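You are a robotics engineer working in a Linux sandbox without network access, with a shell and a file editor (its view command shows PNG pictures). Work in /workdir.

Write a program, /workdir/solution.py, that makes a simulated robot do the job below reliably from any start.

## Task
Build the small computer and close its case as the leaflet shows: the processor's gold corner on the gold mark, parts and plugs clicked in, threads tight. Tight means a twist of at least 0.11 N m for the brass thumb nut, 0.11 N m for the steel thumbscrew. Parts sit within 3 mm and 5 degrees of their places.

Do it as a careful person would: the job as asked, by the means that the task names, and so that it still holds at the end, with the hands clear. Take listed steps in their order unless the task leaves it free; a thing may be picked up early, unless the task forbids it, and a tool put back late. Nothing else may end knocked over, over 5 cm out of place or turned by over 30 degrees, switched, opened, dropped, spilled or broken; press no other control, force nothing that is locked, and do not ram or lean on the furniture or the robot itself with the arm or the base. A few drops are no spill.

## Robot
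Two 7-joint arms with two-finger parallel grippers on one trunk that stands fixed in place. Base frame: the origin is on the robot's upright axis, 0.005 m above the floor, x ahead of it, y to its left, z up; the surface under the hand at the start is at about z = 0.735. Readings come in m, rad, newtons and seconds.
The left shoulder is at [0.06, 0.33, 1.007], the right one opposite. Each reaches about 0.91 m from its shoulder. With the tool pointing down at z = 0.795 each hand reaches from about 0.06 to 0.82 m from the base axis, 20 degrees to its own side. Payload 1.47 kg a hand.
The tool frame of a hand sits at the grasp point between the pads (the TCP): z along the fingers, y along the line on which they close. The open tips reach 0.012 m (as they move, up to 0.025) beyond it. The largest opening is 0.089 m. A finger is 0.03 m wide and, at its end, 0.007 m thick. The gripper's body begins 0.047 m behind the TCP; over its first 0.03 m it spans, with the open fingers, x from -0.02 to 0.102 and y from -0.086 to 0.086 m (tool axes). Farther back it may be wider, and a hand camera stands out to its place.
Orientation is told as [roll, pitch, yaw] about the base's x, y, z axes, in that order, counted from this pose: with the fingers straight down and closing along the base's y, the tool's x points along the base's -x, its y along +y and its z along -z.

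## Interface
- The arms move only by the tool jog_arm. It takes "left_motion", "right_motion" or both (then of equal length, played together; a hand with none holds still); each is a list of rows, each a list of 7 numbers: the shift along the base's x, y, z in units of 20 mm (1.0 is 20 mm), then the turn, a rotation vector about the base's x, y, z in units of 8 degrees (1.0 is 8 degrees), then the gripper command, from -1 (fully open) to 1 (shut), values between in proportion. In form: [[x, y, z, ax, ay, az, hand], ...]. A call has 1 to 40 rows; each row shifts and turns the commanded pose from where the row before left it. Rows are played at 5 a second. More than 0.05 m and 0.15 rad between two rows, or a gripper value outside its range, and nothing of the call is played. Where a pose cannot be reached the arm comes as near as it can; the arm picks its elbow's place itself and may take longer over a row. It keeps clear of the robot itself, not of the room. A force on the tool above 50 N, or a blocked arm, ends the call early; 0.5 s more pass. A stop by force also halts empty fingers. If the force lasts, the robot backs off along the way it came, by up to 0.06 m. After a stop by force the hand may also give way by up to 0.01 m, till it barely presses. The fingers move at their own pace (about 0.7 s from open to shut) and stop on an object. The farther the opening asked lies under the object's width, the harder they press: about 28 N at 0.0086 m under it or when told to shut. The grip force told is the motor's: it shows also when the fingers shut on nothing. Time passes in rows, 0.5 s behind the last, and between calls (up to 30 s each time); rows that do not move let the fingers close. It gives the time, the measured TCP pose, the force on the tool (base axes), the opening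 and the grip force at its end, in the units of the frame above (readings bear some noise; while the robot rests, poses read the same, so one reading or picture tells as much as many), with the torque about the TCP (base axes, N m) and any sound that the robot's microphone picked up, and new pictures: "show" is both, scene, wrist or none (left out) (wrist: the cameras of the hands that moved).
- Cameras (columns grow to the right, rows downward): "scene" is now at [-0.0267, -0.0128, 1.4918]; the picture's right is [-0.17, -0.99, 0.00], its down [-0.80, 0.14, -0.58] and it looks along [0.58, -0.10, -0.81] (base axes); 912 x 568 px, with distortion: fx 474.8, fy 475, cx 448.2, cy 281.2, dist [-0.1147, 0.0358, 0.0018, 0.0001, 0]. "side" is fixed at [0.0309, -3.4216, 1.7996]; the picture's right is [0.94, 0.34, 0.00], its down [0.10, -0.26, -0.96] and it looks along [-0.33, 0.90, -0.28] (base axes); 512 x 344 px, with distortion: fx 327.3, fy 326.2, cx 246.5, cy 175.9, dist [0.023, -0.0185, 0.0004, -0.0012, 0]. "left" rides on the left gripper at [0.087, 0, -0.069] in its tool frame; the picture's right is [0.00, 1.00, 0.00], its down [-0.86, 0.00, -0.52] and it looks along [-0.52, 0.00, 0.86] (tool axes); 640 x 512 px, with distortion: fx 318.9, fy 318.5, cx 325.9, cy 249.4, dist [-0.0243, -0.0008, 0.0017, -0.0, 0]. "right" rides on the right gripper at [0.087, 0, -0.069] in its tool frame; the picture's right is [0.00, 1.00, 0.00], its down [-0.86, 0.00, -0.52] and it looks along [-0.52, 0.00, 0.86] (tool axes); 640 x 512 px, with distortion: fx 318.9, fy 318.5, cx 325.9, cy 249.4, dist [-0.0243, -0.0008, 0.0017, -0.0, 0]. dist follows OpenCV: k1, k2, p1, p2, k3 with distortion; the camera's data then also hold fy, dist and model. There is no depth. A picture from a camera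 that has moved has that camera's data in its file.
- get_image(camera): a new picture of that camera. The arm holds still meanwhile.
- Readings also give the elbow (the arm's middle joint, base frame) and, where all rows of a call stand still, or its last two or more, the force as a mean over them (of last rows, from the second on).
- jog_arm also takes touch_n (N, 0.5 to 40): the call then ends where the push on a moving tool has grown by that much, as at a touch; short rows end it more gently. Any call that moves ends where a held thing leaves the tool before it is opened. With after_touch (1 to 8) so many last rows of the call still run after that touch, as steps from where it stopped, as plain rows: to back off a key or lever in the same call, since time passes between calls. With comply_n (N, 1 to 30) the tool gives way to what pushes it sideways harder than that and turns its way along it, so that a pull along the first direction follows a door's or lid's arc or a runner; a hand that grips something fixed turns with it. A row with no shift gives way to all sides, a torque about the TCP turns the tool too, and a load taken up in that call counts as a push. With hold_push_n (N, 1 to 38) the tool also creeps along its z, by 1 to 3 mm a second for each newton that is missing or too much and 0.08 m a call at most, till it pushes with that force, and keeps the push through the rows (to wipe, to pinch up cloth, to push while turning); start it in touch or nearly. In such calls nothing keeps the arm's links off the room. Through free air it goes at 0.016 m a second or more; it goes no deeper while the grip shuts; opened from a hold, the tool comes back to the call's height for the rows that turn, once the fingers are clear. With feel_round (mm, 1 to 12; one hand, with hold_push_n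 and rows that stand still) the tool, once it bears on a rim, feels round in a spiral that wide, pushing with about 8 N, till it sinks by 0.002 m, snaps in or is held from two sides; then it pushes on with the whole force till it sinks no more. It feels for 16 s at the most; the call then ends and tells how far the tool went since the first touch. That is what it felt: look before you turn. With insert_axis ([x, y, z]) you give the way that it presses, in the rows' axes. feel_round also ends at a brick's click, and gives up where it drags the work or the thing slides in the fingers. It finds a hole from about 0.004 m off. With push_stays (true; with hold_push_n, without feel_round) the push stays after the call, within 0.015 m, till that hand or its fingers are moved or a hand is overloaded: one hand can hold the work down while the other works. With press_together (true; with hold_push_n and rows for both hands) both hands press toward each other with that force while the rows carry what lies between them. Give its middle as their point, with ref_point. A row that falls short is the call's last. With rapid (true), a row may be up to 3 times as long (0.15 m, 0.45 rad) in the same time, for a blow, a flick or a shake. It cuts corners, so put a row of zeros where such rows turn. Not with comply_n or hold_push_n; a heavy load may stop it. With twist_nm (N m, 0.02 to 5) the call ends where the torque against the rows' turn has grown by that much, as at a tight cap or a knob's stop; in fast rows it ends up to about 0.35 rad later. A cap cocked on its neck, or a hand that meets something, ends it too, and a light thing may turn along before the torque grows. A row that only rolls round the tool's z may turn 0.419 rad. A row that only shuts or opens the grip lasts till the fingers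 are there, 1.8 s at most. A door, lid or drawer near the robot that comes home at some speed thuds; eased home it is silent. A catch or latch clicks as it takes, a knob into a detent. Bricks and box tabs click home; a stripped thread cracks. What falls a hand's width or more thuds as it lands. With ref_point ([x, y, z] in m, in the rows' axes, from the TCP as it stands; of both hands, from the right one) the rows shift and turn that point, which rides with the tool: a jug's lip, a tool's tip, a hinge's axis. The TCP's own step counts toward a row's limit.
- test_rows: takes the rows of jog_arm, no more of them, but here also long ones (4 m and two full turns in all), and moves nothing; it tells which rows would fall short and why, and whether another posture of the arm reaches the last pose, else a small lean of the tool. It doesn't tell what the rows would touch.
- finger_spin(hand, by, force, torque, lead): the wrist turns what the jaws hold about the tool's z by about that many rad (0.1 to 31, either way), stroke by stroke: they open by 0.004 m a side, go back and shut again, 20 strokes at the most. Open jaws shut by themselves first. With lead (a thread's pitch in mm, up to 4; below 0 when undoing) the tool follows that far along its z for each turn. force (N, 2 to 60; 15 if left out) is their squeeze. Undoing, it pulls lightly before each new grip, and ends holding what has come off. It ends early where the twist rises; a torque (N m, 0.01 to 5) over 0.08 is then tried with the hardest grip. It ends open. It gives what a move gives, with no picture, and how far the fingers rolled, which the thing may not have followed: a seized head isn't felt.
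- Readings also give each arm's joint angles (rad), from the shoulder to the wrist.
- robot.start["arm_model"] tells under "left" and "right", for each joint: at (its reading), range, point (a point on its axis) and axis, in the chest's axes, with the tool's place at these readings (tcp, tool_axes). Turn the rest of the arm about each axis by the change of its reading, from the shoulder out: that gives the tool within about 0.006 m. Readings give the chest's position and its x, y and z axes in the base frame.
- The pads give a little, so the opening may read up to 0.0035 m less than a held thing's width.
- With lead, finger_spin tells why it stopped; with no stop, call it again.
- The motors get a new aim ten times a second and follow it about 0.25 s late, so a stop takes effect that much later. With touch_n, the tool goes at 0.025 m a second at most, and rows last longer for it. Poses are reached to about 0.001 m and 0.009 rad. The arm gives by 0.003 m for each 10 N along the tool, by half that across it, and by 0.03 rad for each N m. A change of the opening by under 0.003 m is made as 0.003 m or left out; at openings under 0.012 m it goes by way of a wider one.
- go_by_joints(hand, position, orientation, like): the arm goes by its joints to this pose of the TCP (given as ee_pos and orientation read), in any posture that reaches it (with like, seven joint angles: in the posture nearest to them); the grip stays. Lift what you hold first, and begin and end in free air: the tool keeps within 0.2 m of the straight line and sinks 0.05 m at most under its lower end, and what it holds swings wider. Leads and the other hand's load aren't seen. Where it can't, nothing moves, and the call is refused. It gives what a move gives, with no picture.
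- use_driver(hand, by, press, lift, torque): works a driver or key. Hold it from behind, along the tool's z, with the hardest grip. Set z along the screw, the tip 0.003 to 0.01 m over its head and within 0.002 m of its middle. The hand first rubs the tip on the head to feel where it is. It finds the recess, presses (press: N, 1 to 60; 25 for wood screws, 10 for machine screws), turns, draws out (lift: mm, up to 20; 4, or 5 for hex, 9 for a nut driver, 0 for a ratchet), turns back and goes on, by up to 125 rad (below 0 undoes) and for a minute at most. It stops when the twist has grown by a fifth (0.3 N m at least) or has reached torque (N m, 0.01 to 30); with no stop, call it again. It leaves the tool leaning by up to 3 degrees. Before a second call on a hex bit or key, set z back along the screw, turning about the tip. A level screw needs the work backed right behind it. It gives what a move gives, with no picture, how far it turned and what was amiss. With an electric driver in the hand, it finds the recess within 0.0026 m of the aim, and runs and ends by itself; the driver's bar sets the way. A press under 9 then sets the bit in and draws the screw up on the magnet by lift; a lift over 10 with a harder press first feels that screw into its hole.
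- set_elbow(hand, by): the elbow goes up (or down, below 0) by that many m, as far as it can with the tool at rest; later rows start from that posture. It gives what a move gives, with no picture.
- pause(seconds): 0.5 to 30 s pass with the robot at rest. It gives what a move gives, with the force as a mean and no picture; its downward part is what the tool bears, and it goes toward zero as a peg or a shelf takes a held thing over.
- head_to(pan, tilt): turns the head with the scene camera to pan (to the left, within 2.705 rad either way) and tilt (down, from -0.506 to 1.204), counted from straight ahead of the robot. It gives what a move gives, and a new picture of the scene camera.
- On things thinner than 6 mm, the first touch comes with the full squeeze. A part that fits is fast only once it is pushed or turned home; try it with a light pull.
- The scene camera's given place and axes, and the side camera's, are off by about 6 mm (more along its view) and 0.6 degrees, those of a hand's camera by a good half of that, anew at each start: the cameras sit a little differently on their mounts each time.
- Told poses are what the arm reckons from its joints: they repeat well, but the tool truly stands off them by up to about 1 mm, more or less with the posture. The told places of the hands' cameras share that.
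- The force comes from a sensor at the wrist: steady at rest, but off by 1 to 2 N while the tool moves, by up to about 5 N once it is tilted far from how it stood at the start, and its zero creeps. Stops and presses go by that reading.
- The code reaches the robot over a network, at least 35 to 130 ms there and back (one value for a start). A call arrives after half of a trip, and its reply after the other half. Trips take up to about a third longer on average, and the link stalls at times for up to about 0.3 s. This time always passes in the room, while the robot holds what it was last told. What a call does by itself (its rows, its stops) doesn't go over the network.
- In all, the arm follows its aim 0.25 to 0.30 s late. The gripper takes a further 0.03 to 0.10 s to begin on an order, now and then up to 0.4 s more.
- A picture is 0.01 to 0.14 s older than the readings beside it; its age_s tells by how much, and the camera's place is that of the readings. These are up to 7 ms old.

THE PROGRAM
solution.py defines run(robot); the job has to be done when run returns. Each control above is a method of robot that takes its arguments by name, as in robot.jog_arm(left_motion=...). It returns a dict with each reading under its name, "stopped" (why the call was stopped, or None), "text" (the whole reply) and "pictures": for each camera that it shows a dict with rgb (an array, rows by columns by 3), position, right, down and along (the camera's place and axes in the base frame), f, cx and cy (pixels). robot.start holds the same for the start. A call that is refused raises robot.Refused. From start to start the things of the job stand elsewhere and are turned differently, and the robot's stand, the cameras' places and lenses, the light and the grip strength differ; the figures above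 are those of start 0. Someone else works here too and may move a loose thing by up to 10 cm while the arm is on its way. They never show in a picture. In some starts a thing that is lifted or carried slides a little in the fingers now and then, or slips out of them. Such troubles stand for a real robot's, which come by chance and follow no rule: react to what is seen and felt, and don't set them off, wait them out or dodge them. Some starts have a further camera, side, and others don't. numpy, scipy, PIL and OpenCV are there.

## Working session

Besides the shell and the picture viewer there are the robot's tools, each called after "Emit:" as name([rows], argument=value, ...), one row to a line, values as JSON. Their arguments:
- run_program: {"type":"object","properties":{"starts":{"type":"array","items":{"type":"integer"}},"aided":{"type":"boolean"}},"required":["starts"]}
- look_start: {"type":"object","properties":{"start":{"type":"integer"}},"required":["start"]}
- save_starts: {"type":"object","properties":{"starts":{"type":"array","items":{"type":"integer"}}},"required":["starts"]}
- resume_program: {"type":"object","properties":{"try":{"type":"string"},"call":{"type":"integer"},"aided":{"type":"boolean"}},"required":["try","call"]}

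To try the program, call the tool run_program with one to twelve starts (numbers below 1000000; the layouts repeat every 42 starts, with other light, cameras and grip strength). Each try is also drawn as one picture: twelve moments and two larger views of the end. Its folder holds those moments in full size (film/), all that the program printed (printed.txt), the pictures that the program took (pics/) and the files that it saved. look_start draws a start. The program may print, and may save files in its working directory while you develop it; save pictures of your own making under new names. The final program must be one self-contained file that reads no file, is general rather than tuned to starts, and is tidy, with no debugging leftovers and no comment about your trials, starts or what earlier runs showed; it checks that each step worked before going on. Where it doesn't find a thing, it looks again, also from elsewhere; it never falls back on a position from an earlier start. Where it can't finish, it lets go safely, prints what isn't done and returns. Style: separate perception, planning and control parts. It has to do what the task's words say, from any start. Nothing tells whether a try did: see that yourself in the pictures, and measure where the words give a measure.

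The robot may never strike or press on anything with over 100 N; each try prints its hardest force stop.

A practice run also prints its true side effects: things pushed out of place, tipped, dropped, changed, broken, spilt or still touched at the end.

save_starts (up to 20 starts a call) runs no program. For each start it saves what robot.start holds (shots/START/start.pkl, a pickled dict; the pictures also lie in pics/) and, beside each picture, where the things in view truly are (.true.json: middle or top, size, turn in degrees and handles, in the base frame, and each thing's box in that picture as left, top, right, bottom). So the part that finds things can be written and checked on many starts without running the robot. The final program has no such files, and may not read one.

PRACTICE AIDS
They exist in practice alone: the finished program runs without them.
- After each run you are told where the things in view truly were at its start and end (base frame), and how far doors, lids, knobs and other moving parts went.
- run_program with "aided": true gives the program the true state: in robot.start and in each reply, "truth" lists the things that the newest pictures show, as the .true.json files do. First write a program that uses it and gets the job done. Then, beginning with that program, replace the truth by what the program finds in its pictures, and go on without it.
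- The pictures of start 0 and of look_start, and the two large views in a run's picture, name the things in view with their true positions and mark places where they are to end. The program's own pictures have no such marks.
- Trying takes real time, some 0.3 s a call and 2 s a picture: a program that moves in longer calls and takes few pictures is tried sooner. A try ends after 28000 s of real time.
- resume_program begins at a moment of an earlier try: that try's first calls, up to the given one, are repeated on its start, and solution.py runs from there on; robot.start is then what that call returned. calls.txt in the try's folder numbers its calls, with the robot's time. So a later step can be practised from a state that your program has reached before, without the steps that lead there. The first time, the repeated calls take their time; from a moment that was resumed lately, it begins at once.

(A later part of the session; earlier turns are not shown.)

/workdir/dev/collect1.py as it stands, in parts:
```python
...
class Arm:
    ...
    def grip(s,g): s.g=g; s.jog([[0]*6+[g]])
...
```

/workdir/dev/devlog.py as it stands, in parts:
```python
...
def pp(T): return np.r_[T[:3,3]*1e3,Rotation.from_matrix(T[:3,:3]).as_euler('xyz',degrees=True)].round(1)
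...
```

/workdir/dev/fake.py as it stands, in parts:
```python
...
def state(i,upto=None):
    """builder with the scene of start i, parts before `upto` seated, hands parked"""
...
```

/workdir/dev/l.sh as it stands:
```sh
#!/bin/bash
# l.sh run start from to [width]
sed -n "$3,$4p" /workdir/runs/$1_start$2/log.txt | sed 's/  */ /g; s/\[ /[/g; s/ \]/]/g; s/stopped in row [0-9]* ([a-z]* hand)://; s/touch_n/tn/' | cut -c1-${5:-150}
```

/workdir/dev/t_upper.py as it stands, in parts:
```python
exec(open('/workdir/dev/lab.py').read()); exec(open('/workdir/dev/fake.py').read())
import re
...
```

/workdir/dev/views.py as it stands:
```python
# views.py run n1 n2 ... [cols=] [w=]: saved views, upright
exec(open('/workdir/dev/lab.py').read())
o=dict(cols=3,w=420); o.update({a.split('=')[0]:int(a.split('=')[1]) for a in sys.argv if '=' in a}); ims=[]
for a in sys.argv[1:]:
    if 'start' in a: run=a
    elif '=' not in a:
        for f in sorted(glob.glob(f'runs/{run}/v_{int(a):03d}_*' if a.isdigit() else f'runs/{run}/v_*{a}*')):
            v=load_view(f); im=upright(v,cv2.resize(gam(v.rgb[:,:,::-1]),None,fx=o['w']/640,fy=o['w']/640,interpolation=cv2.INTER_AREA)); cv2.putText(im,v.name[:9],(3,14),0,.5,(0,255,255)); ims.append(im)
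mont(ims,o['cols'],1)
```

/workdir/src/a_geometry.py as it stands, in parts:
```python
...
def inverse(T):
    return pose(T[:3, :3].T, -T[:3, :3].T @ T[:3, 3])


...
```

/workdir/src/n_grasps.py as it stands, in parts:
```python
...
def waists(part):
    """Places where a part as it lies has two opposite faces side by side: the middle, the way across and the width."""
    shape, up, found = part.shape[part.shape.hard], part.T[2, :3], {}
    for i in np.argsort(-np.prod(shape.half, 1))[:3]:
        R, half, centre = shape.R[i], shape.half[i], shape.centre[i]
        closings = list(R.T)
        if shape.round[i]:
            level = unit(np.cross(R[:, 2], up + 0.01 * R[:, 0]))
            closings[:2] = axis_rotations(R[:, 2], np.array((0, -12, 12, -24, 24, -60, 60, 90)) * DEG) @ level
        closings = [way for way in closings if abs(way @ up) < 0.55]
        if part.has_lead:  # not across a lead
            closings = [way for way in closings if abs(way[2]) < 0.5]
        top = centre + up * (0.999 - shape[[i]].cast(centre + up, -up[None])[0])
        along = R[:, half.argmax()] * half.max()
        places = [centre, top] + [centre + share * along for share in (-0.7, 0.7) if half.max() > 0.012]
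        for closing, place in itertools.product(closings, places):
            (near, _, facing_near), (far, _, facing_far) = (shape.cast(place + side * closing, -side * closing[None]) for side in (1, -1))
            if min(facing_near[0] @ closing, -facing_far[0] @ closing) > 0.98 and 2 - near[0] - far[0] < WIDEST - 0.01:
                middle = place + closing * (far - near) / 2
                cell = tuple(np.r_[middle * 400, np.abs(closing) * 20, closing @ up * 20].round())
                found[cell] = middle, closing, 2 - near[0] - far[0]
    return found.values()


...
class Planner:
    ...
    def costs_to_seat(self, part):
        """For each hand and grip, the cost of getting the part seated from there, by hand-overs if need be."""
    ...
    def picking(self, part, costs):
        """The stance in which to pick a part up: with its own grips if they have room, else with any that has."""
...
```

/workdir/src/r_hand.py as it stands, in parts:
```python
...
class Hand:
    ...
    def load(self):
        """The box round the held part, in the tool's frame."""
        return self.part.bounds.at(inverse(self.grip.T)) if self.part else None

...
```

```bash
cd /workdir; n=$(grep -n "^PART sound" runs/036_start153/log.txt | head -1 | cut -d: -f1); t=$(wc -l < runs/036_start153/log.txt); echo $n $t; dev/l.sh 036 153 $n $t 170 | grep -n "" | grep -v " #[0-9]\|anchor\|swept\|^[0-9]*:PART" | head -130
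```

```text
929 1426
2: pick left 1 cost 0.12 width 1.6 open 19.5 [612.5 201.4 815.4 -180. -0. -7.4]
12: follow card holder near 0.49 far 0.49 c 0.36 n 426 moved [-0.03 -0.61 -0. 0. 0. 0.12]
13: follow sound card near 0.75 far 0.74 c 0.48 n 147 moved [0.01 -0.05 -0.04 0.02 0.01 -0.08]
18: seat cost 0.11 open 19.5 [543.9 61.3 826.7 -180. 0. -4.3]
23:FAILED <run_path>.Failed: it slipped out of the fingers
30: trace [([541, 38], 0.56)]
35:search card holder (0.24 s0.32 c0.46 p0.00 n1177 [622. 256. 751.])
37:search card holder (0.24 s0.31 c0.46 p0.00 n1179 [622. 256. 751.]) (0.15 s0.21 c0.42 p0.00 n886 [660. 242. 751.]) (0.13 s0.17 c0.45 p0.00 n1058 [628. 308. 751.])
38: at home sound card s0.14 c0.14 p-0.42 n641 [-1. -0.06 0.17 1.83 -0.56 0.57]
40:search sound card (0.35 s0.28 c0.55 p0.62 n397 [571. 33. 753.]) (0.16 s0.16 c0.43 p0.55 n416 [544. 29. 810.]) (0.15 s0.18 c0.29 p0.56 n562 [570. 36. 767.])
42:search sound card (0.47 s0.37 c0.62 p0.51 n352 [551. 38. 769.]) (0.47 s0.43 c0.43 p0.72 n702 [539. 47. 797.]) (0.41 s0.35 c0.53 p0.58 n447 [532. 30. 782.])
43: settle sound card 0.40 0.40 [0.45 -0.55 0.45 -0.66 -1.03 -0.6] [-2.92 -5.2 0.42 -5.26 1.68 -7.57]
44: pick right 8 cost 13.41 width 55.8 open 60.0 [562.1 55. 803.5 153. -12.6 2.1]
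49: follow sound card near 0.49 far 0.65 c 0.78 n 92 moved [3.12 -10.21 0.02 0.34 0.77 1.82]
50: nudge right [550.3 31.7 803.7 180. 21.8 125.6] [-26.17 36.61 0.]
55:FAILED <run_path>.Blocked: the right hand was stopped on its way
64: trace [([541, 38], 0.56)]
69:search sound card (0.36 s0.27 c0.64 p0.64 n378 [565. 35. 753.]) (0.33 s0.30 c0.50 p0.56 n431 [547. 36. 769.]) (0.31 s0.24 c0.63 p0.54 n353 [546. 19. 803.])
71:search sound card (1.23 s0.73 c0.83 p0.71 n565 [539. 35. 790.]) (0.52 s0.35 c0.66 p0.82 n478 [560. 37. 784.]) (0.44 s0.35 c0.63 p0.49 n387 [551. 36. 773.])
72: settle sound card 0.73 0.74 [0.02 -0.03 0.01 -0. 0.01 0.01] [0.02 -0.05 -0.03 0.02 0. 0.03]
73: nudge left [538.8 35.2 828.3 180. 0. 45.3] [-32.01 31.63 0.]
80:FAILED <run_path>.Failed: the fingers have no room to take the sound card
87: trace [([541, 35], 0.55)]
92:search sound card (0.38 s0.29 c0.60 p0.65 n380 [518. 40. 806.])
94:search sound card (1.07 s0.76 c0.82 p0.70 n562 [538. 35. 790.])
95: settle sound card 0.76 0.76 [-0.02 -0.01 -0.01 -0. 0.01 0.02] [-0.03 -0.02 -0.02 -0.02 0.05 -0.]
96: nudge left [537.6 35.2 828.7 180. 0. 45.3] [-31.97 31.67 0.]
103:FAILED <run_path>.Failed: the fingers have no room to take the sound card
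110: trace [([541, 38], 0.57)]
115:search sound card (0.61 s0.45 c0.71 p0.49 n351 [533. 34. 757.]) (0.32 s0.32 c0.55 p0.26 n426 [554. 31. 767.]) (0.15 s0.16 c0.33 p0.62 n598 [545. 34. 814.])
117:search sound card (0.60 s0.38 c0.69 p0.80 n605 [517. 35. 792.]) (0.42 s0.33 c0.59 p0.56 n414 [548. 39. 775.]) (0.40 s0.30 c0.71 p0.46 n390 [536. 35. 785.])
118: settle sound card 0.74 0.74 [0.02 0.01 -0.01 0. -0.01 -0.01] [0.02 -0. -0.02 0.01 0.01 -0.01]
119: nudge left [536.2 35.3 827.5 180. 0. 112.7] [-17.38 41.51 0.]
126:FAILED <run_path>.Failed: the fingers have no room to take the sound card
134: trace [([541, 38], 0.56)]
139:search sound card (0.71 s0.51 c0.72 p0.51 n336 [531. 35. 756.]) (0.30 s0.23 c0.61 p0.63 n449 [549. 23. 812.]) (0.12 s0.18 c0.22 p0.40 n375 [577. 30. 762.])
141:search sound card (0.60 s0.38 c0.69 p0.84 n605 [518. 35. 793.]) (0.40 s0.31 c0.65 p0.51 n379 [545. 34. 783.]) (0.35 s0.31 c0.49 p0.61 n336 [569. 31. 764.])
142: settle sound card 0.49 0.50 [0.14 -0.34 0.96 -0.02 -0.15 -0.05] [-0.05 0.74 0.87 1.43 -0.16 0.28]
143: pick left 8 cost 10.86 width 1.0 open 18.9 [483.2 77.4 784.2 -172.6 13.9 92.]
147: follow sound card near 0.34 far 0.36 c 0.69 n 154 moved [-0.22 1.27 0.24 0.24 -0.89 0.41]
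155: trace [([541, 38], 0.57)]
160:search sound card (0.35 s0.33 c0.49 p0.47 n398 [546. 31. 767.]) (0.32 s0.23 c0.64 p0.69 n390 [560. 34. 753.]) (0.31 s0.24 c0.61 p0.61 n338 [550. 21. 804.])
162:search sound card (0.53 s0.36 c0.63 p0.82 n608 [515. 35. 792.]) (0.45 s0.34 c0.73 p0.45 n383 [534. 34. 783.]) (0.45 s0.31 c0.69 p0.65 n326 [553. 32. 769.])
163: settle sound card 0.76 0.76 [0.01 -0. 0. 0. -0.01 -0.01] [-0. 0.02 0.02 0.03 0.02 0.]
164: nudge left [535.5 35.6 828.3 -180. 0. -157.1] [-17.51 41.45 0.]
171:FAILED <run_path>.Failed: the fingers have no room to take the sound card
178: trace [([541, 38], 0.57)]
183:search sound card (0.42 s0.30 c0.68 p0.66 n282 [554. 34. 750.]) (0.17 s0.18 c0.42 p0.42 n403 [545. 23. 800.]) (0.06 s0.15 c0.09 p0.15 n288 [576. 32. 755.])
185:search sound card (0.48 s0.34 c0.70 p0.61 n304 [553. 32. 769.]) (0.42 s0.34 c0.58 p0.56 n418 [548. 39. 774.]) (0.38 s0.28 c0.72 p0.48 n393 [535. 34. 784.])
186: settle sound card 0.73 0.72 [-0.02 0.02 -0.01 -0.01 0.03 0.04] [-0.04 -0.22 -0.19 0.01 0.03 -0.17]
187: nudge left [535. 35.5 827.1 180. 0. 23.] [-17.61 41.41 0.]
194:FAILED <run_path>.Failed: the fingers have no room to take the sound card
201: trace [([541, 38], 0.57)]
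206:search sound card (0.38 s0.28 c0.65 p0.64 n370 [565. 35. 748.]) (0.28 s0.18 c0.72 p0.72 n348 [538. 32. 796.]) (0.16 s0.19 c0.28 p0.58 n523 [571. 36. 768.])
208:search sound card (0.66 s0.40 c0.74 p0.85 n584 [518. 36. 792.]) (0.65 s0.47 c0.73 p0.47 n392 [532. 32. 779.]) (0.57 s0.75 c0.82 p0.75 n573 [534. 36. 790.])
209: settle sound card 0.42 0.41 [3.03 0.21 0.35 0.01 -0.02 -0.03] [3.25 -0.07 0.03 -0.06 -0.15 0.08]
210: nudge left [521.4 35.5 830.1 180. 0. -67.1] [-17.53 41.44 0.]
217:FAILED <run_path>.Failed: the fingers have no room to take the sound card
224: trace [([541, 38], 0.57)]
229:search sound card (0.75 s0.53 c0.72 p0.55 n309 [529. 36. 759.]) (0.26 s0.17 c0.77 p0.64 n336 [539. 31. 793.]) (0.26 s0.24 c0.50 p0.47 n460 [546. 33. 769.])
231:search sound card (0.58 s0.38 c0.67 p0.84 n608 [514. 36. 793.]) (0.52 s0.35 c0.66 p0.78 n473 [555. 38. 783.]) (0.45 s0.39 c0.58 p0.43 n292 [548. 35. 759.])
232: settle sound card 0.48 0.52 [-0.01 0.3 -1.61 -0.01 -0.04 -0.01] [-0.2 -4.87 -1.36 -4.9 -0.11 0.63]
233: pick left 8 cost 9.41 width 64.3 open 82.2 [538.2 24.1 782.4 -169.4 -13.8 -3.5]
237: follow sound card near 0.29 far 0.35 c 0.32 n 96 moved [5.01 -0.3 0.09 0.01 -0.02 0.25]
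245: trace [([541, 38], 0.57)]
250:search sound card (0.40 s0.30 c0.57 p0.74 n336 [566. 36. 750.]) (0.30 s0.24 c0.52 p0.69 n589 [552. 49. 810.])
252:search sound card (0.51 s0.34 c0.67 p0.78 n615 [513. 36. 793.]) (0.50 s0.36 c0.75 p0.48 n381 [532. 34. 783.]) (0.49 s0.35 c0.71 p0.58 n318 [545. 32. 771.])
253: settle sound card 0.41 0.40 [0.03 -0.04 0.02 -0. 0.01 0.01] [0.03 -0.1 -0.05 -0.05 -0.17 0.09]
254: nudge left [522.1 35.8 829.6 180. 0. -67.] [-17.58 41.42 0.]
261:FAILED <run_path>.Failed: the fingers have no room to take the sound card
268: trace [([541, 38], 0.57)]
273:search sound card (0.52 s0.35 c0.73 p0.65 n268 [556. 33. 797.]) (0.30 s0.23 c0.58 p0.71 n328 [566. 34. 755.]) (0.19 s0.24 c0.28 p0.54 n501 [575. 30. 762.])
275:search sound card (0.23 s0.39 c0.43 p0.76 n720 [533. 47. 798.])
276: settle sound card 0.75 0.76 [0.08 0.04 0.01 -0. 0.02 0.03] [0.26 0.03 0.04 -0.02 -0.31 0.23]
277: nudge left [532.2 35.9 828.1 180. 0. 23.2] [-17.73 41.36 0.]
284:FAILED <run_path>.Failed: the fingers have no room to take the sound card
291: trace [([541, 38], 0.57)]
296:search sound card (0.42 s0.30 c0.64 p0.67 n353 [565. 35. 752.]) (0.30 s0.19 c0.72 p0.77 n408 [541. 34. 799.]) (0.17 s0.20 c0.30 p0.55 n485 [574. 34. 762.])
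298:search sound card (0.82 s0.65 c0.83 p0.77 n582 [532. 37. 794.]) (0.81 s0.65 c0.82 p0.77 n585 [532. 37. 794.]) (0.37 s0.33 c0.46 p0.69 n725 [532. 49. 797.])
299: settle sound card 0.66 0.65 [0.24 -0.04 0.05 0.02 -0.06 -0.09] [0.13 -0.07 -0.09 0.02 0.19 -0.17]
300: pick left 2 cost 7.34 width 1.6 open 4.5 [530.5 22.3 826.8 145.4 3.4 172.6]
305: follow sound card near 0.73 far 0.72 c 0.69 n 249 moved [-1.88 -2.39 -0.48 0.1 0.07 0.1]
309:FAILED <run_path>.Failed: the fingers met something
318: trace [([541, 38], 0.57)]
323:search sound card (0.36 s0.29 c0.54 p0.65 n376 [569. 32. 767.]) (0.30 s0.20 c0.72 p0.70 n330 [539. 33. 796.]) (0.19 s0.24 c0.28 p0.52 n511 [575. 30. 767.])
325:search sound card (0.60 s0.38 c0.68 p0.85 n607 [514. 36. 792.]) (0.49 s0.33 c0.64 p0.80 n478 [555. 38. 784.]) (0.19 s0.40 c0.44 p0.70 n720 [532. 47. 799.])
326: settle sound card 0.38 0.38 [3.87 0.25 0.49 0.02 -0.08 -0.11] [4.15 -0.05 0.21 -0.15 -0.35 0.09]
327: nudge right [518.1 35.8 830.1 180. 0. 113.1] [-17.63 41.4 0.]
335:FAILED <run_path>.Failed: the fingers have no room to take the sound card
343: trace [([541, 38], 0.57)]
348:search sound card (0.46 s0.35 c0.61 p0.61 n313 [561. 36. 752.]) (0.18 s0.22 c0.25 p0.68 n434 [562. 30. 762.]) (0.16 s0.18 c0.39 p0.38 n291 [541. 25. 803.])
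350:search sound card (0.59 s0.76 c0.82 p0.79 n582 [531. 36. 790.]) (0.58 s0.75 c0.82 p0.79 n581 [531. 36. 790.]) (0.31 s0.23 c0.58 p0.74 n439 [567. 35. 775.])
351: settle sound card 0.76 0.76 [0.04 0. -0. 0. -0.01 -0.01] [0.04 -0.06 -0.08 -0.03 0.01 0.]
352: nudge right [531.1 36.1 828.1 180. 0. -66.8] [-17.72 41.36 0.]
360:FAILED <run_path>.Failed: the fingers have no room to take the sound card
369: trace [([541, 38], 0.57)]
374:search sound card (0.68 s0.50 c0.72 p0.48 n361 [526. 35. 757.]) (0.29 s0.19 c0.73 p0.72 n364 [538. 29. 795.]) (0.22 s0.25 c0.31 p0.65 n474 [566. 31. 765.])
376:search sound card (0.65 s0.39 c0.77 p0.78 n536 [535. 38. 787.]) (0.59 s0.76 c0.82 p0.80 n586 [531. 36. 791.]) (0.36 s0.28 c0.57 p0.71 n437 [566. 33. 769.])
377: settle sound card 0.46 0.54 [0.54 -0.33 0.91 -0.04 -0.19 -0.05] [0.68 -2.37 0.97 -3.65 -0.16 -2.75]
378: pick left 8 cost 13.02 width 1.0 open 18.9 [477.7 77.6 786.6 -168.9 13.8 94.]
382: follow sound card near 0.35 far 0.38 c 0.69 n 151 moved [0.26 1.79 -0.28 -0.16 0.41 1.57]
390: trace [([541, 38], 0.57)]
395:search sound card (0.32 s0.24 c0.63 p0.61 n378 [550. 21. 803.]) (0.31 s0.25 c0.52 p0.66 n357 [567. 34. 765.]) (0.16 s0.20 c0.27 p0.56 n494 [568. 31. 766.])
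397:search sound card (0.56 s0.74 c0.79 p0.79 n581 [531. 36. 790.]) (0.55 s0.73 c0.79 p0.78 n584 [531. 36. 790.])
398: settle sound card 0.74 0.75 [-0.02 -0.01 -0. -0.01 0.02 0.03] [-0.02 -0. -0. -0.01 0.01 0.04]
399: nudge right [530.8 36.1 827.9 180. 0. -66.7] [-17.81 41.32 0.]
407:FAILED <run_path>.Failed: the fingers have no room to take the sound card
416: trace [([538, 38], 0.57)]
421:search sound card (0.64 s0.48 c0.71 p0.46 n357 [525. 35. 757.]) (0.34 s0.26 c0.61 p0.56 n472 [556. 25. 813.]) (0.23 s0.28 c0.28 p0.65 n412 [560. 31. 765.])
423:search sound card (0.52 s0.38 c0.69 p0.86 n614 [514. 36. 792.]) (0.49 s0.76 c0.79 p0.82 n585 [530. 36. 790.])
424: settle sound card 0.53 0.54 [0.54 -0.29 0.78 -0.08 -0.52 -0.15] [0.32 0.98 0.86 0.68 -0.31 -0.66]
425: pick left 8 cost 12.92 width 1.0 open 18.9 [476.9 78.1 785.3 -171.3 13.9 92.7]
429: follow sound card near 0.42 far 0.45 c 0.69 n 151 moved [1.15 -0.94 -0.02 -0.18 -0.98 0.84]
440:FAILED <run_path>.Failed: the fingers missed it
449: trace [([541, 38], 0.58)]
454:search sound card (0.41 s0.32 c0.58 p0.65 n323 [562. 36. 751.]) (0.23 s0.28 c0.27 p0.63 n418 [559. 31. 761.])
456:search sound card (0.49 s0.75 c0.81 p0.80 n585 [530. 36. 790.]) (0.34 s0.32 c0.41 p0.76 n744 [524. 49. 796.]) (0.31 s0.24 c0.58 p0.64 n395 [575. 33. 769.])
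457: settle sound card 0.52 0.54 [-0.33 0.04 0.03 0. 0.03 0.01] [0.03 -0.17 0.03 -0.16 -0.02 0.35]
458: pick right 8 cost 12.94 width 1.0 open 18.9 [477. 77.9 785.1 -171.5 13.9 92.9]
463: follow sound card near 0.38 far 0.29 c 0.71 n 151 moved [-0.16 0.09 -0.17 -0.07 -0.04 0.04]
471: trace [([541, 38], 0.58)]
476:search sound card (0.33 s0.21 c0.70 p0.75 n444 [534. 33. 798.]) (0.32 s0.28 c0.54 p0.56 n409 [572. 34. 755.]) (0.21 s0.23 c0.31 p0.65 n454 [559. 30. 763.])
478:search sound card (0.48 s0.74 c0.81 p0.78 n587 [531. 36. 792.]) (0.47 s0.33 c0.74 p0.87 n605 [514. 36. 793.]) (0.30 s0.29 c0.38 p0.69 n615 [530. 45. 778.])
479: settle sound card 0.50 0.51 [0.16 -0. -0.05 -0.01 -0.04 -0.01] [0.02 -0.02 -0. -0.22 0.02 0.11]
480: pick right 8 cost 13.53 width 1.0 open 9.8 [476.7 76.2 782.1 -171.5 13.9 92.9]
485: follow sound card near 0.42 far 0.39 c 0.68 n 148 moved [0.3 1.9 -0.56 -0.3 0.07 0.04]
496:FAILED <run_path>.Failed: the fingers missed it
```

View /workdir/runs/036_start153/film.png

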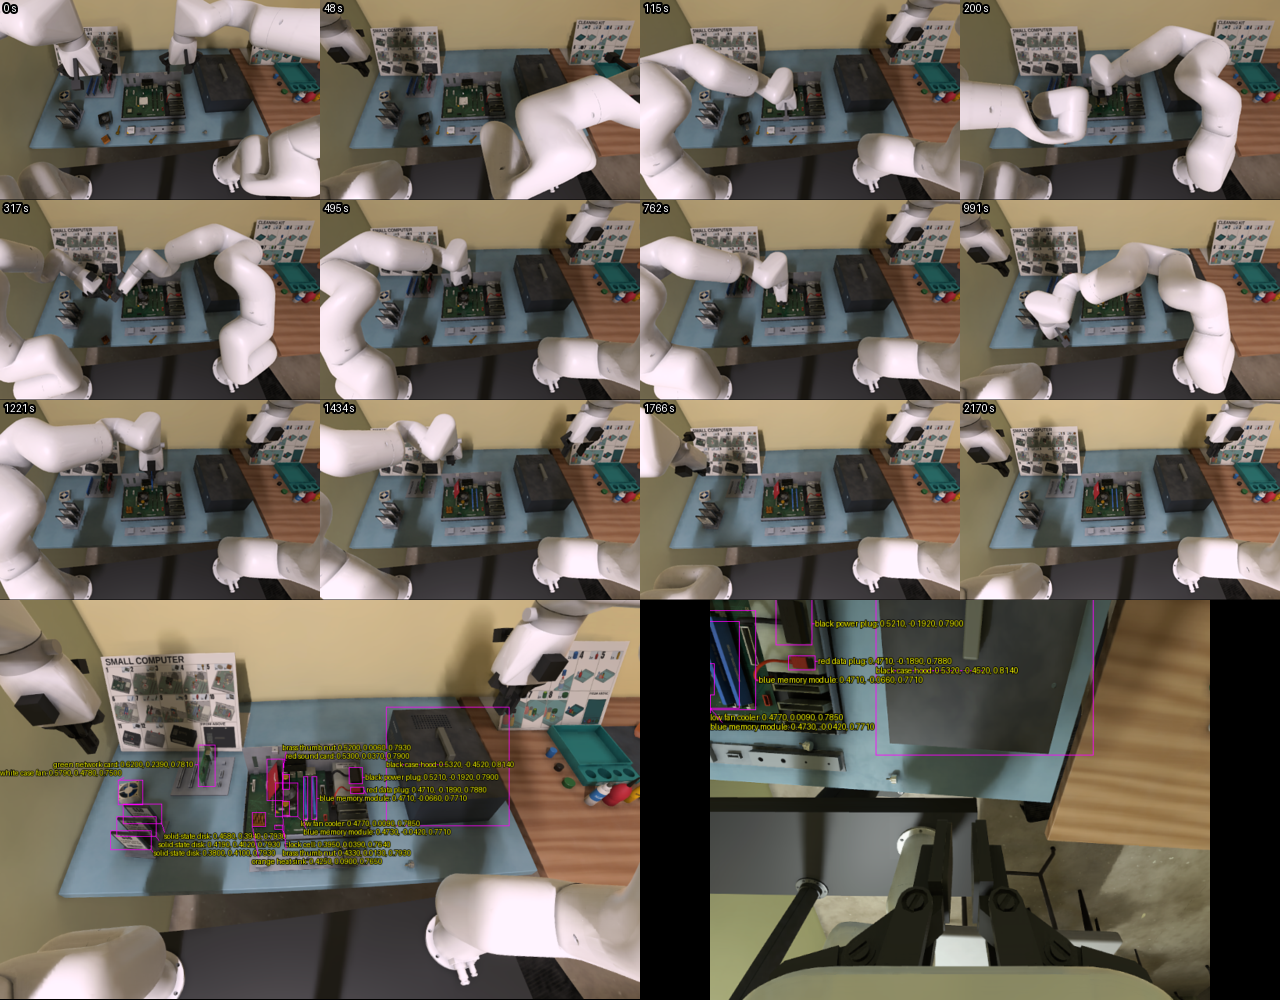

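```bash
cd /workdir; ls runs/036_start153/ | grep "^[ft]_.*sound" | tr '\n' ' '; cat dev/fits.py; sed -n 150,334p src/f_scene.py | cut -c1-210
```

```text
f_1054_sound-card.pkl f_1097_sound-card.pkl f_1128_sound-card.pkl f_1149_sound-card.pkl f_733_sound-card.pkl f_733_sound-card_holder.pkl f_760_sound-card.pkl f_845_sound-card.pkl f_925_sound-card.pkl f_986_sound-card.pkl t_1005_sound-card.pkl t_1027_sound-card.pkl t_1050_sound-card.pkl t_1070_sound-card.pkl t_1093_sound-card.pkl t_1123_sound-card.pkl t_1144_sound-card.pkl t_755_sound-card.pkl t_780_sound-card.pkl t_800_sound-card.pkl t_820_sound-card.pkl t_841_sound-card.pkl t_861_sound-card.pkl t_881_sound-card.pkl t_901_sound-card.pkl t_921_sound-card.pkl t_941_sound-card.pkl t_961_sound-card.pkl t_981_sound-card.pkl # usage: fits.py run n1 n2 ... [size=..] [cols=..] ; overlays of noted fits
exec(open('/workdir/dev/lab.py').read())
def load_fit(run,n):
    d=pickle.load(open(sorted(glob.glob(f'/workdir/runs/{run}/f_{int(n):03d}_*.pkl'))[0],'rb')); S=Scene(parts_in_order())
    for t,T in zip(S.things,d['things']): t.T=T
    p=[p for p in S.things if p.name==d['part']][0]; V=[]
    for k,T in d['views']:
        v=load_view(glob.glob(f'/workdir/runs/{run}/v_{k:03d}_*.pkl')[0]); v.told=T; V.append(v)
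    return S,p,V,d
if __name__=='__main__' and sys.argv[0].endswith('fits.py'):
    o=dict(size=300,cols=4,pad=25,dots=1); o.update({a.split('=')[0]:int(a.split('=')[1]) for a in sys.argv if '=' in a}); ims=[]
    for a in sys.argv[1:]:
        if 'start' in a: run=a
        elif '=' not in a:
          for n in ([a] if a.isdigit() else sorted({int(os.path.basename(f).split('_')[1]) for f in glob.glob(f'/workdir/runs/{run}/f_*{a}*.pkl')})):
            S,p,V,d=load_fit(run,n)
            for v in V:
                px=v.project(p.bounds.at(d['T']).corners()); lo=np.maximum(px.min(0)-o['pad'],0).astype(int); hi=np.minimum(px.max(0)+o['pad'],(640,512)).astype(int)
                ims.append(overlay(v,p.shape.at(d['T']),S.scenery(p),crop=(*lo,*hi),size=o['size'],dots=o['dots']))
    mont(ims,o['cols'],1)
        good = [fit.count > 80 and fit.support > 0.3 for fit in fits]
        drift = sum(twist_between(self.case.T, fit.T) * usable for fit, usable in zip(fits, good)) / 4
        self.move(self.case, twisted(self.case.T, drift * (1, 1, 0, 0, 0, 1)))
        return [self.case.T @ inverse(fit.T) if usable else np.eye(4) for fit, usable in zip(fits, good)]

    def follow(self, thing, views, shifts, turns, frame=None, further=4):
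        """Fits a thing near where it is thought to be, or further off if it is not there. Tells its support, or 0 if it is not seen."""
        frame = shift(*apply(thing.T, thing.middle)) if frame is None else frame
        free = freedom(thing.T, shifts, turns, frame)
        near, far = self.fit(thing, thing.T, free, views), self.fit(thing, thing.T, (free.T * further).T, views, 3)
        fit = max(near, far, key=lambda fit: fit.support * np.sqrt(max(near.count, far.count))
                  - 0.17 * np.linalg.norm(twist_between(thing.T, fit.T) @ np.linalg.pinv(free)))
        log("    follow", thing.name, "near %.2f far %.2f c %.2f n %d" % (near.support, far.support, fit.colour, fit.count), "moved", tw(frame, fit.T @ inverse(thing.T) @ frame))  #DEV
        note_fit(self, thing, fit, views)  #DEV
        seen = (fit.support - 0.18) * np.sqrt(fit.count) > 1.2 and (fit.colour > 0.1 or fit.support > 0.45)
        if seen:
            self.move(thing, fit.T)
        return fit.support * seen

    def stands_out(self, part):
        """Whether a held part's outline shows. The cell mirrors its surroundings, and the black plug is lost in the dark at its socket."""
        return part.shape is not CELL and not (part.shape is POWER_PLUG and self.is_in_place(part, 0.04, np.pi))

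    def follow_held(self, part, views, pads):
        """Fits a part between the pads of a hand. If two views hardly show it there, it may have swung or slid far between them."""
        guesses = [pads @ turn(Y * angle * DEG) @ inverse(pads) @ part.T for angle in (-50, -30, -10, 10, 30, 50)]
        guesses += [shift(*slide * unit(pads[:3, 1] * pads[2, 1] - Z)) @ part.T for slide in (0.011, 0.02)]
        play = (1, 0.4, 1), (0.5, 2, 0.5), pads
        if part.shape is POWER_PLUG:  # its lead and its shadow look much like it, so a shift needs more evidence
            play = (0.7, 0.3, 0.7), (0.3, 1.3, 0.3), pads, (6, 1, 6, 1, 6, 1)
        support = self.follow(part, views, *play)
        if support < 0.39 and len(views) > 1:
            fits = [self.fit(part, T, freedom(T, (3, 0.5, 3), (0.5, 6, 0.5), pads), views, 3) for T in guesses]
            best = max(fits, key=lambda fit: fit.support)
            log("    swung %.2f" % best.support, tw(pads, best.T @ inverse(part.T) @ pads))  #DEV
            if best.support > max(0.42, support + 0.1):
                part.T = best.T
                self.follow(part, views, *play)

    def is_perched(self, thing, T):
        """Whether a loose thing would lie on or lean against something other than the bench."""
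        return thing.shape.at(T).corners()[:, 2].min() > self.level + 0.003 or thing.slant(T, thing.rests) > 10 * DEG

    def lacks_support(self, thing, T):
        """Whether a part with no lead to hang on would be perched where there is nothing to bear it."""
        return (thing in self.parts and not thing.has_lead and self.is_perched(thing, T)
                and thing.shape.at(T).clearance(self.scenery(thing, self.bench), 0.005) > 0.004)

    def follow_resting(self, part, views):
        """Fits a part that rests on something, after the holder that it stands in; tells its support."""
        holder = self.holder_of(part)
        if holder not in (None, self.case) and not self.follow(holder, views, (1, 1, 0), (0, 0, 0.4)):
            return 0
        height, tilt = (0.7, 0.8) if not holder and self.is_perched(part, part.T) else (0.3, 0.1)
        return self.follow(part, views, (1.5, 1.5, height), (tilt, tilt, 0.05 / part.size), further=(4, 4, 1, 1, 1, 4))

    def settle(self, part, views):
        """Lets a loose part tilt or rise, if that fits the views clearly better."""
        frame = shift(*apply(part.T, part.middle))
        level, free = (self.fit(part, part.T, freedom(part.T, *play, frame), views, 3)
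                       for play in (((2, 2, 0.1), (0, 0, 3)), (2, (4, 4, 3))))
        log("    settle", part.name, "%.2f %.2f" % (level.support, free.support), tw(part.T, level.T), tw(part.T, free.T))  #DEV
        part.T = free.T if free.support > level.support + 0.08 else level.T

    def orient(self, part, views, doubted=False):
        """Adds what the views show of a part's markings to the evidence, and takes the likeliest way round."""
        if part.shape in MARKINGS:
            markings, scenery = MARKINGS[part.shape], self.scenery(part)
            views = clearest_views(views, part.placed, scenery, 12 if part.shape is FAN else 4)
            scores = [sum(markings.likeness(part.T @ way, view, scenery) for view in views) for way in markings.ways]
            part.evidence = np.add(part.evidence, scores) - doubted * markings.doubt * np.eye(len(scores))[0]
            log("    orient", part.name, np.array(scores), part.evidence)  #DEV
            best = markings.ways[part.evidence.argmax()]
            part.home, part.origin = (place and (place[0], place[1] @ best) for place in (part.home, part.origin))
            self.relocate(part, part.T @ best)

    @staticmethod
    def relocate(part, T):
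        """Gives a part a pose that may count its ways round otherwise. The evidence on them holds on if it has hardly moved."""
        kept = 0
        if part.shape in MARKINGS and part.T is not None:
            ways = MARKINGS[part.shape].ways
            gaps = np.array([[gap(T @ new, part.T @ old) for old in ways] for new in ways])
            order = gaps[..., 1].argmin(1)
            kept = np.broadcast_to(part.evidence, len(ways))[order] * np.all(gaps[0, order[0]] < (0.015, 0.4))
        part.T, part.evidence = T, kept

    def search(self, thing, guesses, reach, leeway, views, trace=None):
        """The best fit of a thing that rests near one of the guesses."""
        shape, scenery = self.laden(thing)
        found = sorted((sweep(shape, T, reach, leeway, views, scenery, trace) for T in guesses), key=lambda hit: -hit[0])
        log("  swept", [((apply(T, thing.middle)[:2] * 1e3).astype(int).tolist(), round(s, 2)) for s, T in found[:4]])  #DEV
        fits, play = [Fit(None)], 1.2 + 8 * thing.size
        for score, T in found[:8 if trace else 3 + len(found) // 12]:
            if score > 0.6 * found[0][0]:
                height, tilt = (4, 7) if self.is_perched(thing, T) else (0.1, 0)
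                free = freedom(T, (play, play, height), (tilt, tilt, 1.5 + 0.1 / thing.size), shift(*apply(T, thing.middle)))
                fits += [self.fit(thing, T @ way, free, views, 1, trace) for way in turns(1 + (thing is self.hood))]
        fits.sort(key=lambda fit: -fit.merit)
        log("search", thing.name, *("(%.2f s%.2f c%.2f p%.2f n%d %s)" % (f.merit, f.support, f.colour, f.presence, f.count, (apply(f.T, thing.middle) * 1e3).round()) for f in fits[:3] if f.T is not None))  #DEV
        return fits[0]

    def find_near(self, thing, guesses, leeway, views):
        """Finds a large thing within some 14 cm of a guess, by a finer search if need be; tells whether it did."""
        fit = self.search(thing, guesses, 0.14, leeway, views)
        if fit.support < 0.35:
            tiles = [shift(x, y) @ T for T in guesses for x, y in itertools.product((-0.085, 0, 0.085), repeat=2)]
            fit = max(fit, self.search(thing, tiles, 0.045, leeway, views), key=lambda fit: fit.support)
        if fit.support > 0.22:
            self.move(thing, fit.T)
        return fit.support > 0.22

    def find_fixtures(self, views):
        """Finds the bench, the leaflet, the hood and the holders, with the parts that stand in them."""
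        self.move(self.case, self.case.T)
        self.bench.T, self.leaflet.T = self.case.T @ BENCH_BY_CASE, None
        self.bench.T = fit_shape(BENCH, self.bench.T, freedom(self.bench.T, (8, 8, 0), (0, 0, 0.3), self.case.T), views,
                                 Shape.join([self.scenery(self.bench), TRUNK]), 12).T
        regions = ((self.hood, (-0.08, 0.04, 0.16), -0.43, 90),
                   (self.leaflet, (0.22,), 0.33, 15),
                   (self.tray, (-0.17,), 0.11, 15),
                   (self.disk_rack, (-0.1,), 0.42, 60),
                   (self.card_rack, (0.08,), 0.37, 45))
        return all([self.find_near(thing, [self.case.T @ shift(x, y) for x in xs], leeway, views)
                    for thing, xs, y, leeway in regions])

    def bench_spots(self, part, views):
        """The places on the bench that have a part's colours. For a plug they are the places on the power supply that its lead reaches."""
        if part.has_lead:
            return apply(self.case.T, [(part.berth[0, 3] + x, y, SUPPLY_TOP * MM) for x in (-0.02, 0, 0.02) for y in (-0.145, -0.12, -0.095)])
        hiding = Shape.join([TRUNK, self.scenery(part, self.bench)[1:]])
        height = part.shape.at(part.rests[0]).centre[:, 2].max()
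        grid = apply(self.bench.T, np.dstack(np.broadcast_arrays(*np.ogrid[0:0.6:0.003, -1.24:-0.01:0.003], height)))
        count = 10 if part.threaded else 6
        return colour_spots(part.shape, np.median(part.bounds.half), grid, views, hiding, count) - height * Z

    def fit_at_home(self, part, views, trace):
        """The fit of a part in its holder, which is looked for first."""
        holder = self.holder_of(part)
        if not holder or holder is not self.case and not self.find_near(holder, [holder.T], 90, views):
            return Fit(None)
        T = holder.T @ part.home[1]
        fit = self.fit(part, T, freedom(T, 1.5, 1.5), views, 2, trace)
        log("  at home", part.name, "s%.2f c%.2f p%.2f n%d" % (fit.support, fit.colour, fit.presence, fit.count), tw(T, fit.T))  #DEV
        fit.support += -0.1 if holder is self.case else 0.1
        return fit

    def find(self, part, views, trace=None):
        """Finds a part in its holder, where its trace is, or else lying or leaning on the bench. Tells the merit of the best fit."""
        def enter(fit, merit):
            ranked.append((merit, fit))
            ranked.sort(key=lambda entry: -entry[0])

        def weigh(guesses, odds=1.0):
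            fit = self.search(part, guesses, 0.008 if trace else 0.8 * min(part.size, 0.025), 180, views, trace)
            enter(fit, odds * fit.merit)

        ranked, at_home = [], self.fit_at_home(part, views, trace)
        enter(at_home, 1.1 * at_home.merit + 0.04)
        for T in part.misses[-1:]:
            unmoved = self.fit(part, T, freedom(T, 2, 3), views, 3, trace)
            enter(unmoved, 0.8 * unmoved.merit)
        if trace:
            weigh(trace.flat_poses())
            weigh(trace.tipped_poses(), 0.88)
        else:
            places = self.bench_spots(part, views)
            for count, rest in enumerate(part.rests):
                if count < 2 or ranked[0][0] < SURE_MERIT + 0.08:
                    weigh([shift(*place) @ rest for place in places])
            for _, fit in ranked[:3]:
                if fit.merit > 0.6 * LEAST_MERIT and ranked[0][0] < SURE_MERIT:
                    foot = shift(*apply(fit.T, part.middle)[:2], part.shape.at(fit.T).corners()[:, 2].min())
                    weigh([foot @ T for T in part.leanings()], 0.88)
        best = ranked[0][1]
        if best.merit > LEAST_MERIT:
            if best is at_home:
                part.T = best.T
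            else:
                self.relocate(part, best.T)
                part.home = None
                self.settle(part, views)
            part.astray = best.merit < SURE_MERIT
            self.orient(part, views)
        return best.merit
```

```bash
cd /workdir; export OMP_NUM_THREADS=1; cat > /tmp/t.py <<'E'
exec(open('/workdir/dev/lab.py').read())
d=pickle.load(open('runs/036_start153/t_780_sound-card.pkl','rb')); print(d['views'])
E
python3 /tmp/t.py; python3 dev/views.py 036_start153 776 778 780 760 986 1128 cols=3 w=600; dev/l.sh 036 153 1228 1238 190; dev/l.sh 036 153 1001 1008 190
```

```text
[768, 770, 772, 774, 776, 778, 780]
 pick left 2 cost 7.34 width 1.6 open 4.5 [530.5 22.3 826.8 145.4 3.4 172.6]
 #982 t=1852.8 L jog p [558.8 40.4 984.9] err [-0.3 0.2 -0.4] F [-0.2 -0.3 -0.7] w 4.0 
 #983 t=1855.5 L go_ p [551.2 10.5 981.6] err [0.7 0.1 -0.4] F [-0.4 -0.1 -1.] w 4.0 q [0.66 0.38 0.07 1.54 -0.41 1.25 -0.79]
 #984 t=1858.1 L go_ p [523.7 -8.9 912.] err [-0.1 -0.6 0.] F [-0.2 0. -0.8] w 4.0 q [0.79 0.69 0.06 1.26 -0.52 1.58 -2.3]
 #985 t=1860.7 L jog {'tn': 8} p [523.9 -8.1 871.8] err [0.1 0.2 -0.2] F [-0.1 -0.2 -0.8] w 4.0 
 follow sound card near 0.73 far 0.72 c 0.69 n 249 moved [-1.88 -2.39 -0.48 0.1 0.07 0.1]
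 #987 t=1862.3 L jog {'tn': 8} p [523.9 0. 854.9] err [-0.6 -0.3 -0.1] F [-0.2 0.1 -0.8] w 4.0 
 #988 t=1864.4 L jog {'tn': 6} p [527.6 10.6 840.6] err [-1.1 -9.3 14.3] F [0. 0.4 0.] w 3.6  TOUCH 
 #989 t=1867.5 L jog {'tn': 7} p [520.4 -20.1 885.9] err [-0.7 0.1 0.2] F [-0.2 0.1 -1.] w 4.0 
FAILED <run_path>.Failed: the fingers met something
PART sound card cpu 256
 nudge left [538.8 35.2 828.3 180. 0. 45.3] [-32.01 31.63 0.]
 #781 t=1486.4 L go_ p [539.1 35. 909.3] err [0.3 -0.2 0.9] F [-0.5 -0.3 -0.8] w 0.0 q [0.55 0.36 0. 1.75 -0. 1.04 1.34]
 #782 t=1489.7 L jog {'tn': 8} p [538.4 35.1 848.7] err [-0.4 -0.1 0.4] F [-0.5 -0.4 -0.8] w 0.0 
 #783 t=1491.5 L jog {'tn': 2.5} p [539. 35.1 842.] err [0.2 -0.1 19.7] F [-0.3 0.4 0.8] w 0.0  TOUCH 
 #784 t=1492.8 L jog p [538.3 35.6 841.6] err [-0.3 -0.5 1.5] F [-0.4 0.1 2.5] w 0.0 
 #785 t=1496.0 L jog {'tn': 12} p [505.5 67.4 840.2] err [-1.1 -0.4 0.1] F [-0.3 -0.6 -0.7] w 0.0 
 #786 t=1499.1 L jog {'tn': 7} p [505.6 67.8 895.2] err [-1.1 0.2 0.1] F [-0.4 -0.2 -0.9] w 0.0 
FAILED <run_path>.Failed: the fingers have no room to take the sound card
```

View /tmp/m.png

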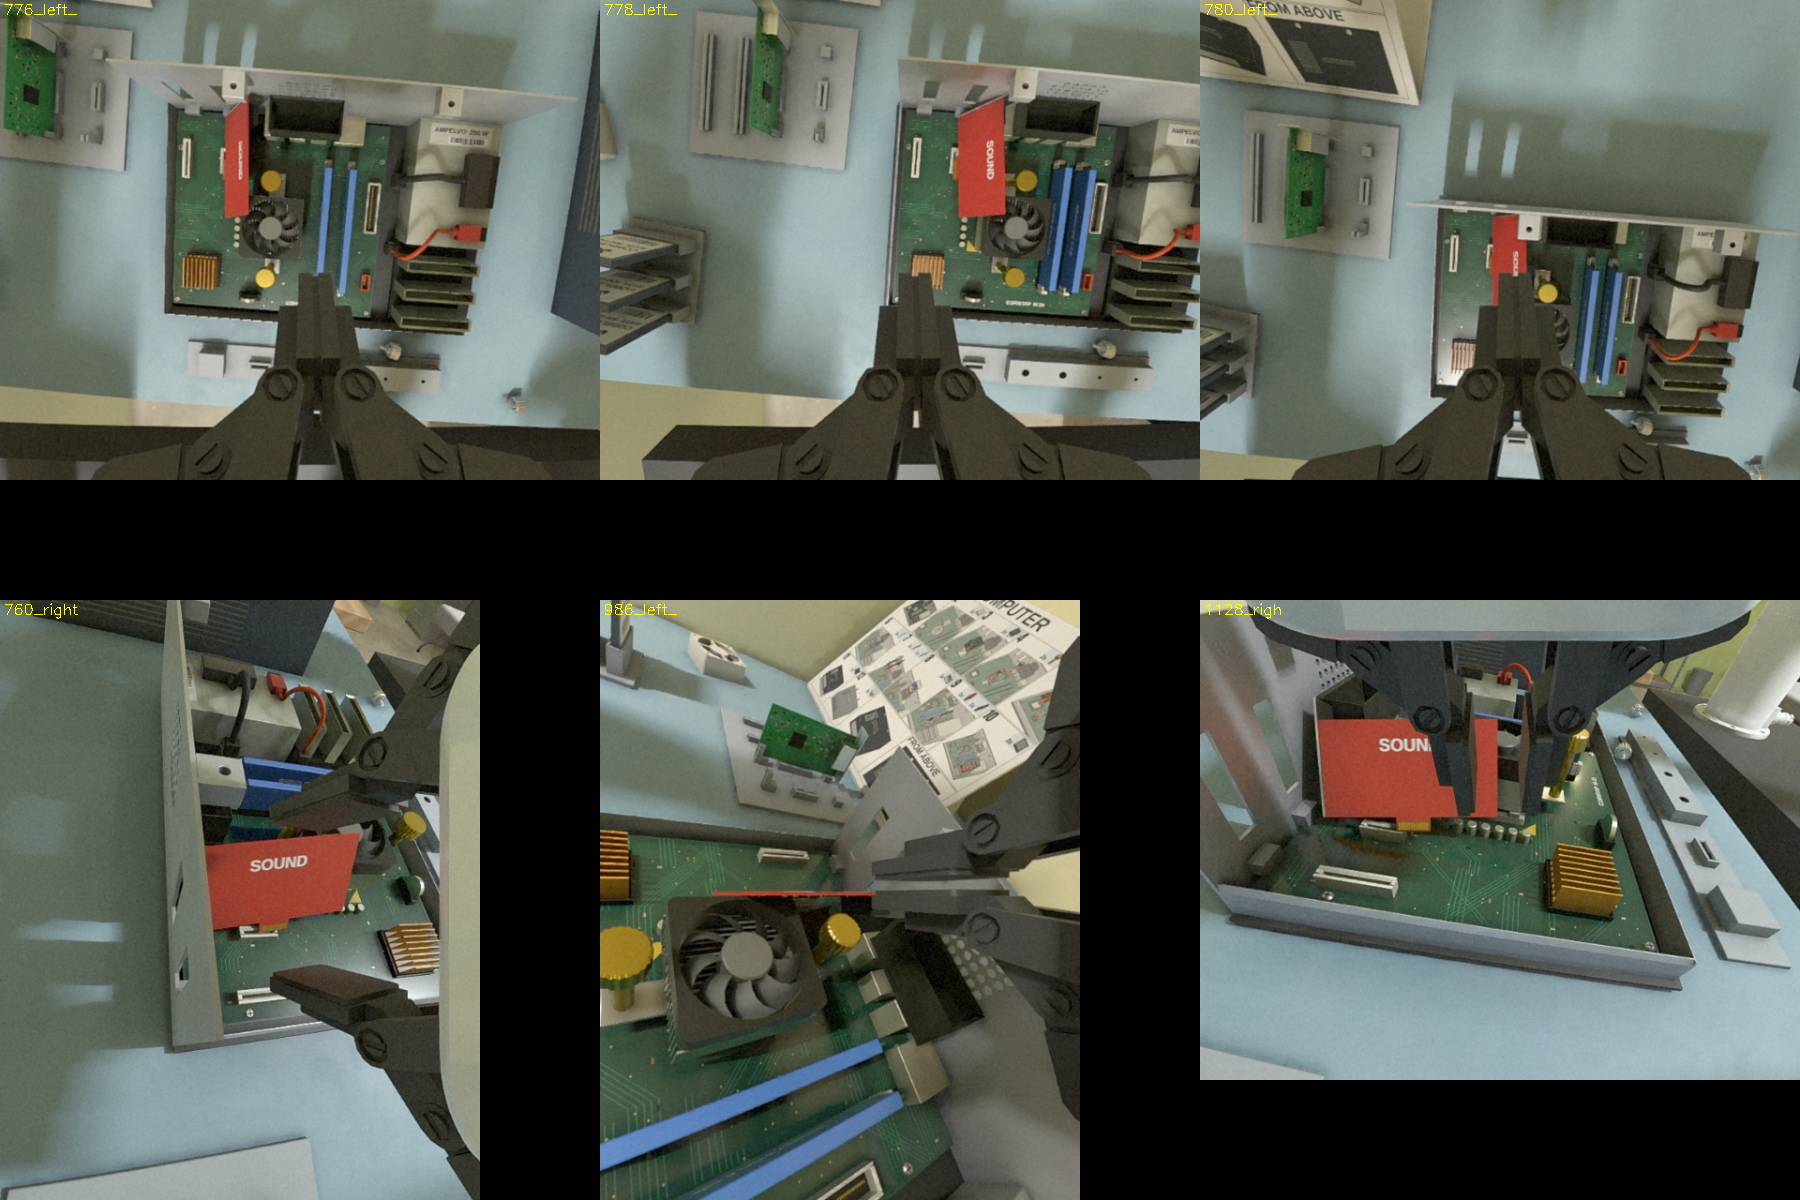

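```bash
cd /workdir; export OMP_NUM_THREADS=1; sed -i 's/closings = \[way for way in closings if abs(way @ up) < 0.55\]/closings = [way for way in closings if abs(way @ up) < 0.85]/' src/n_grasps.py; cat > dev/t_lean.py <<'E'
exec(open('/workdir/dev/lab.py').read()); exec(open('/workdir/dev/fake.py').read())
log=lambda *a:None
B,S,P,p=state(153,'sound')
for n in (800,820,1070):
    d=pickle.load(open('runs/036_start153/t_%d_sound-card.pkl'%n,'rb'))
    for t,x in zip(S.things,d['things']): t.T=x[0]
    p.T=d['things'][S.things.index(p)][3][-1]; p.home=None
    t=time.time(); st=P.picking(p,P.costs_to_seat(p))
    print(n,pp(inverse(S.case.T)@p.T),st and (st.hand.side,round(st.cost,2),st.grip.width,st.opening,pp(st.grip.T)),time.time()-t)
E
python3 dev/t_lean.py; sed -n 1,40p dev/lab.py | cut -c1-160 | head -12
```

```text
800 [ 51.4 111.5  24.7  34.5   7.4   4.7] ('left', 8.45, 0.055799999999999995, 0.0737, array([ -39.2,   13.4,   36.4,  -90. ,    0. , -167.2])) 4.6133551597595215
820 [ 50.2 111.2  24.8  34.1   7.4   4.6] ('left', 8.34, 0.055799999999999995, 0.0737, array([-39.3,  13.4,  36.4,  90. ,   0. ,  13. ])) 4.522851228713989
1070 [ 43.4 112.3  25.4  35.6   7.6   5. ] ('left', 8.34, 0.055799999999999995, 0.0737, array([-39.3,  13.4,  36.4,  90. ,   0. ,  12.9])) 4.811946392059326
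import glob,os,sys,pickle,time
os.makedirs('/tmp/t',exist_ok=True); os.chdir('/tmp/t')
for _f in sorted(glob.glob('/workdir/src/*.py'))+['/workdir/dev/devlog.py']: exec(compile(open(_f).read(),_f,'exec'))
os.chdir('/workdir'); sys.path.insert(0,'/workdir/dev')
from tools import mont
np.set_printoptions(precision=2,suppress=True,linewidth=200,legacy='1.25')
log=print
def load_view(f,mounts=None):
    d=pickle.load(open(f,'rb')); v=View.__new__(View); v.touch=None; v.__dict__.update(d); v.blinds=Shape(*d['blinds']); v.mount=np.eye(4) if mounts is None els
def load_run(run,mounts=None,pat='*'):
    return sorted((load_view(f,mounts) for f in glob.glob(f'/workdir/runs/{run}/v_{pat}.pkl')),key=lambda v:v.n)
def gam(im,g=0.7): return (255*(im/255.)**g).astype(np.uint8)
```

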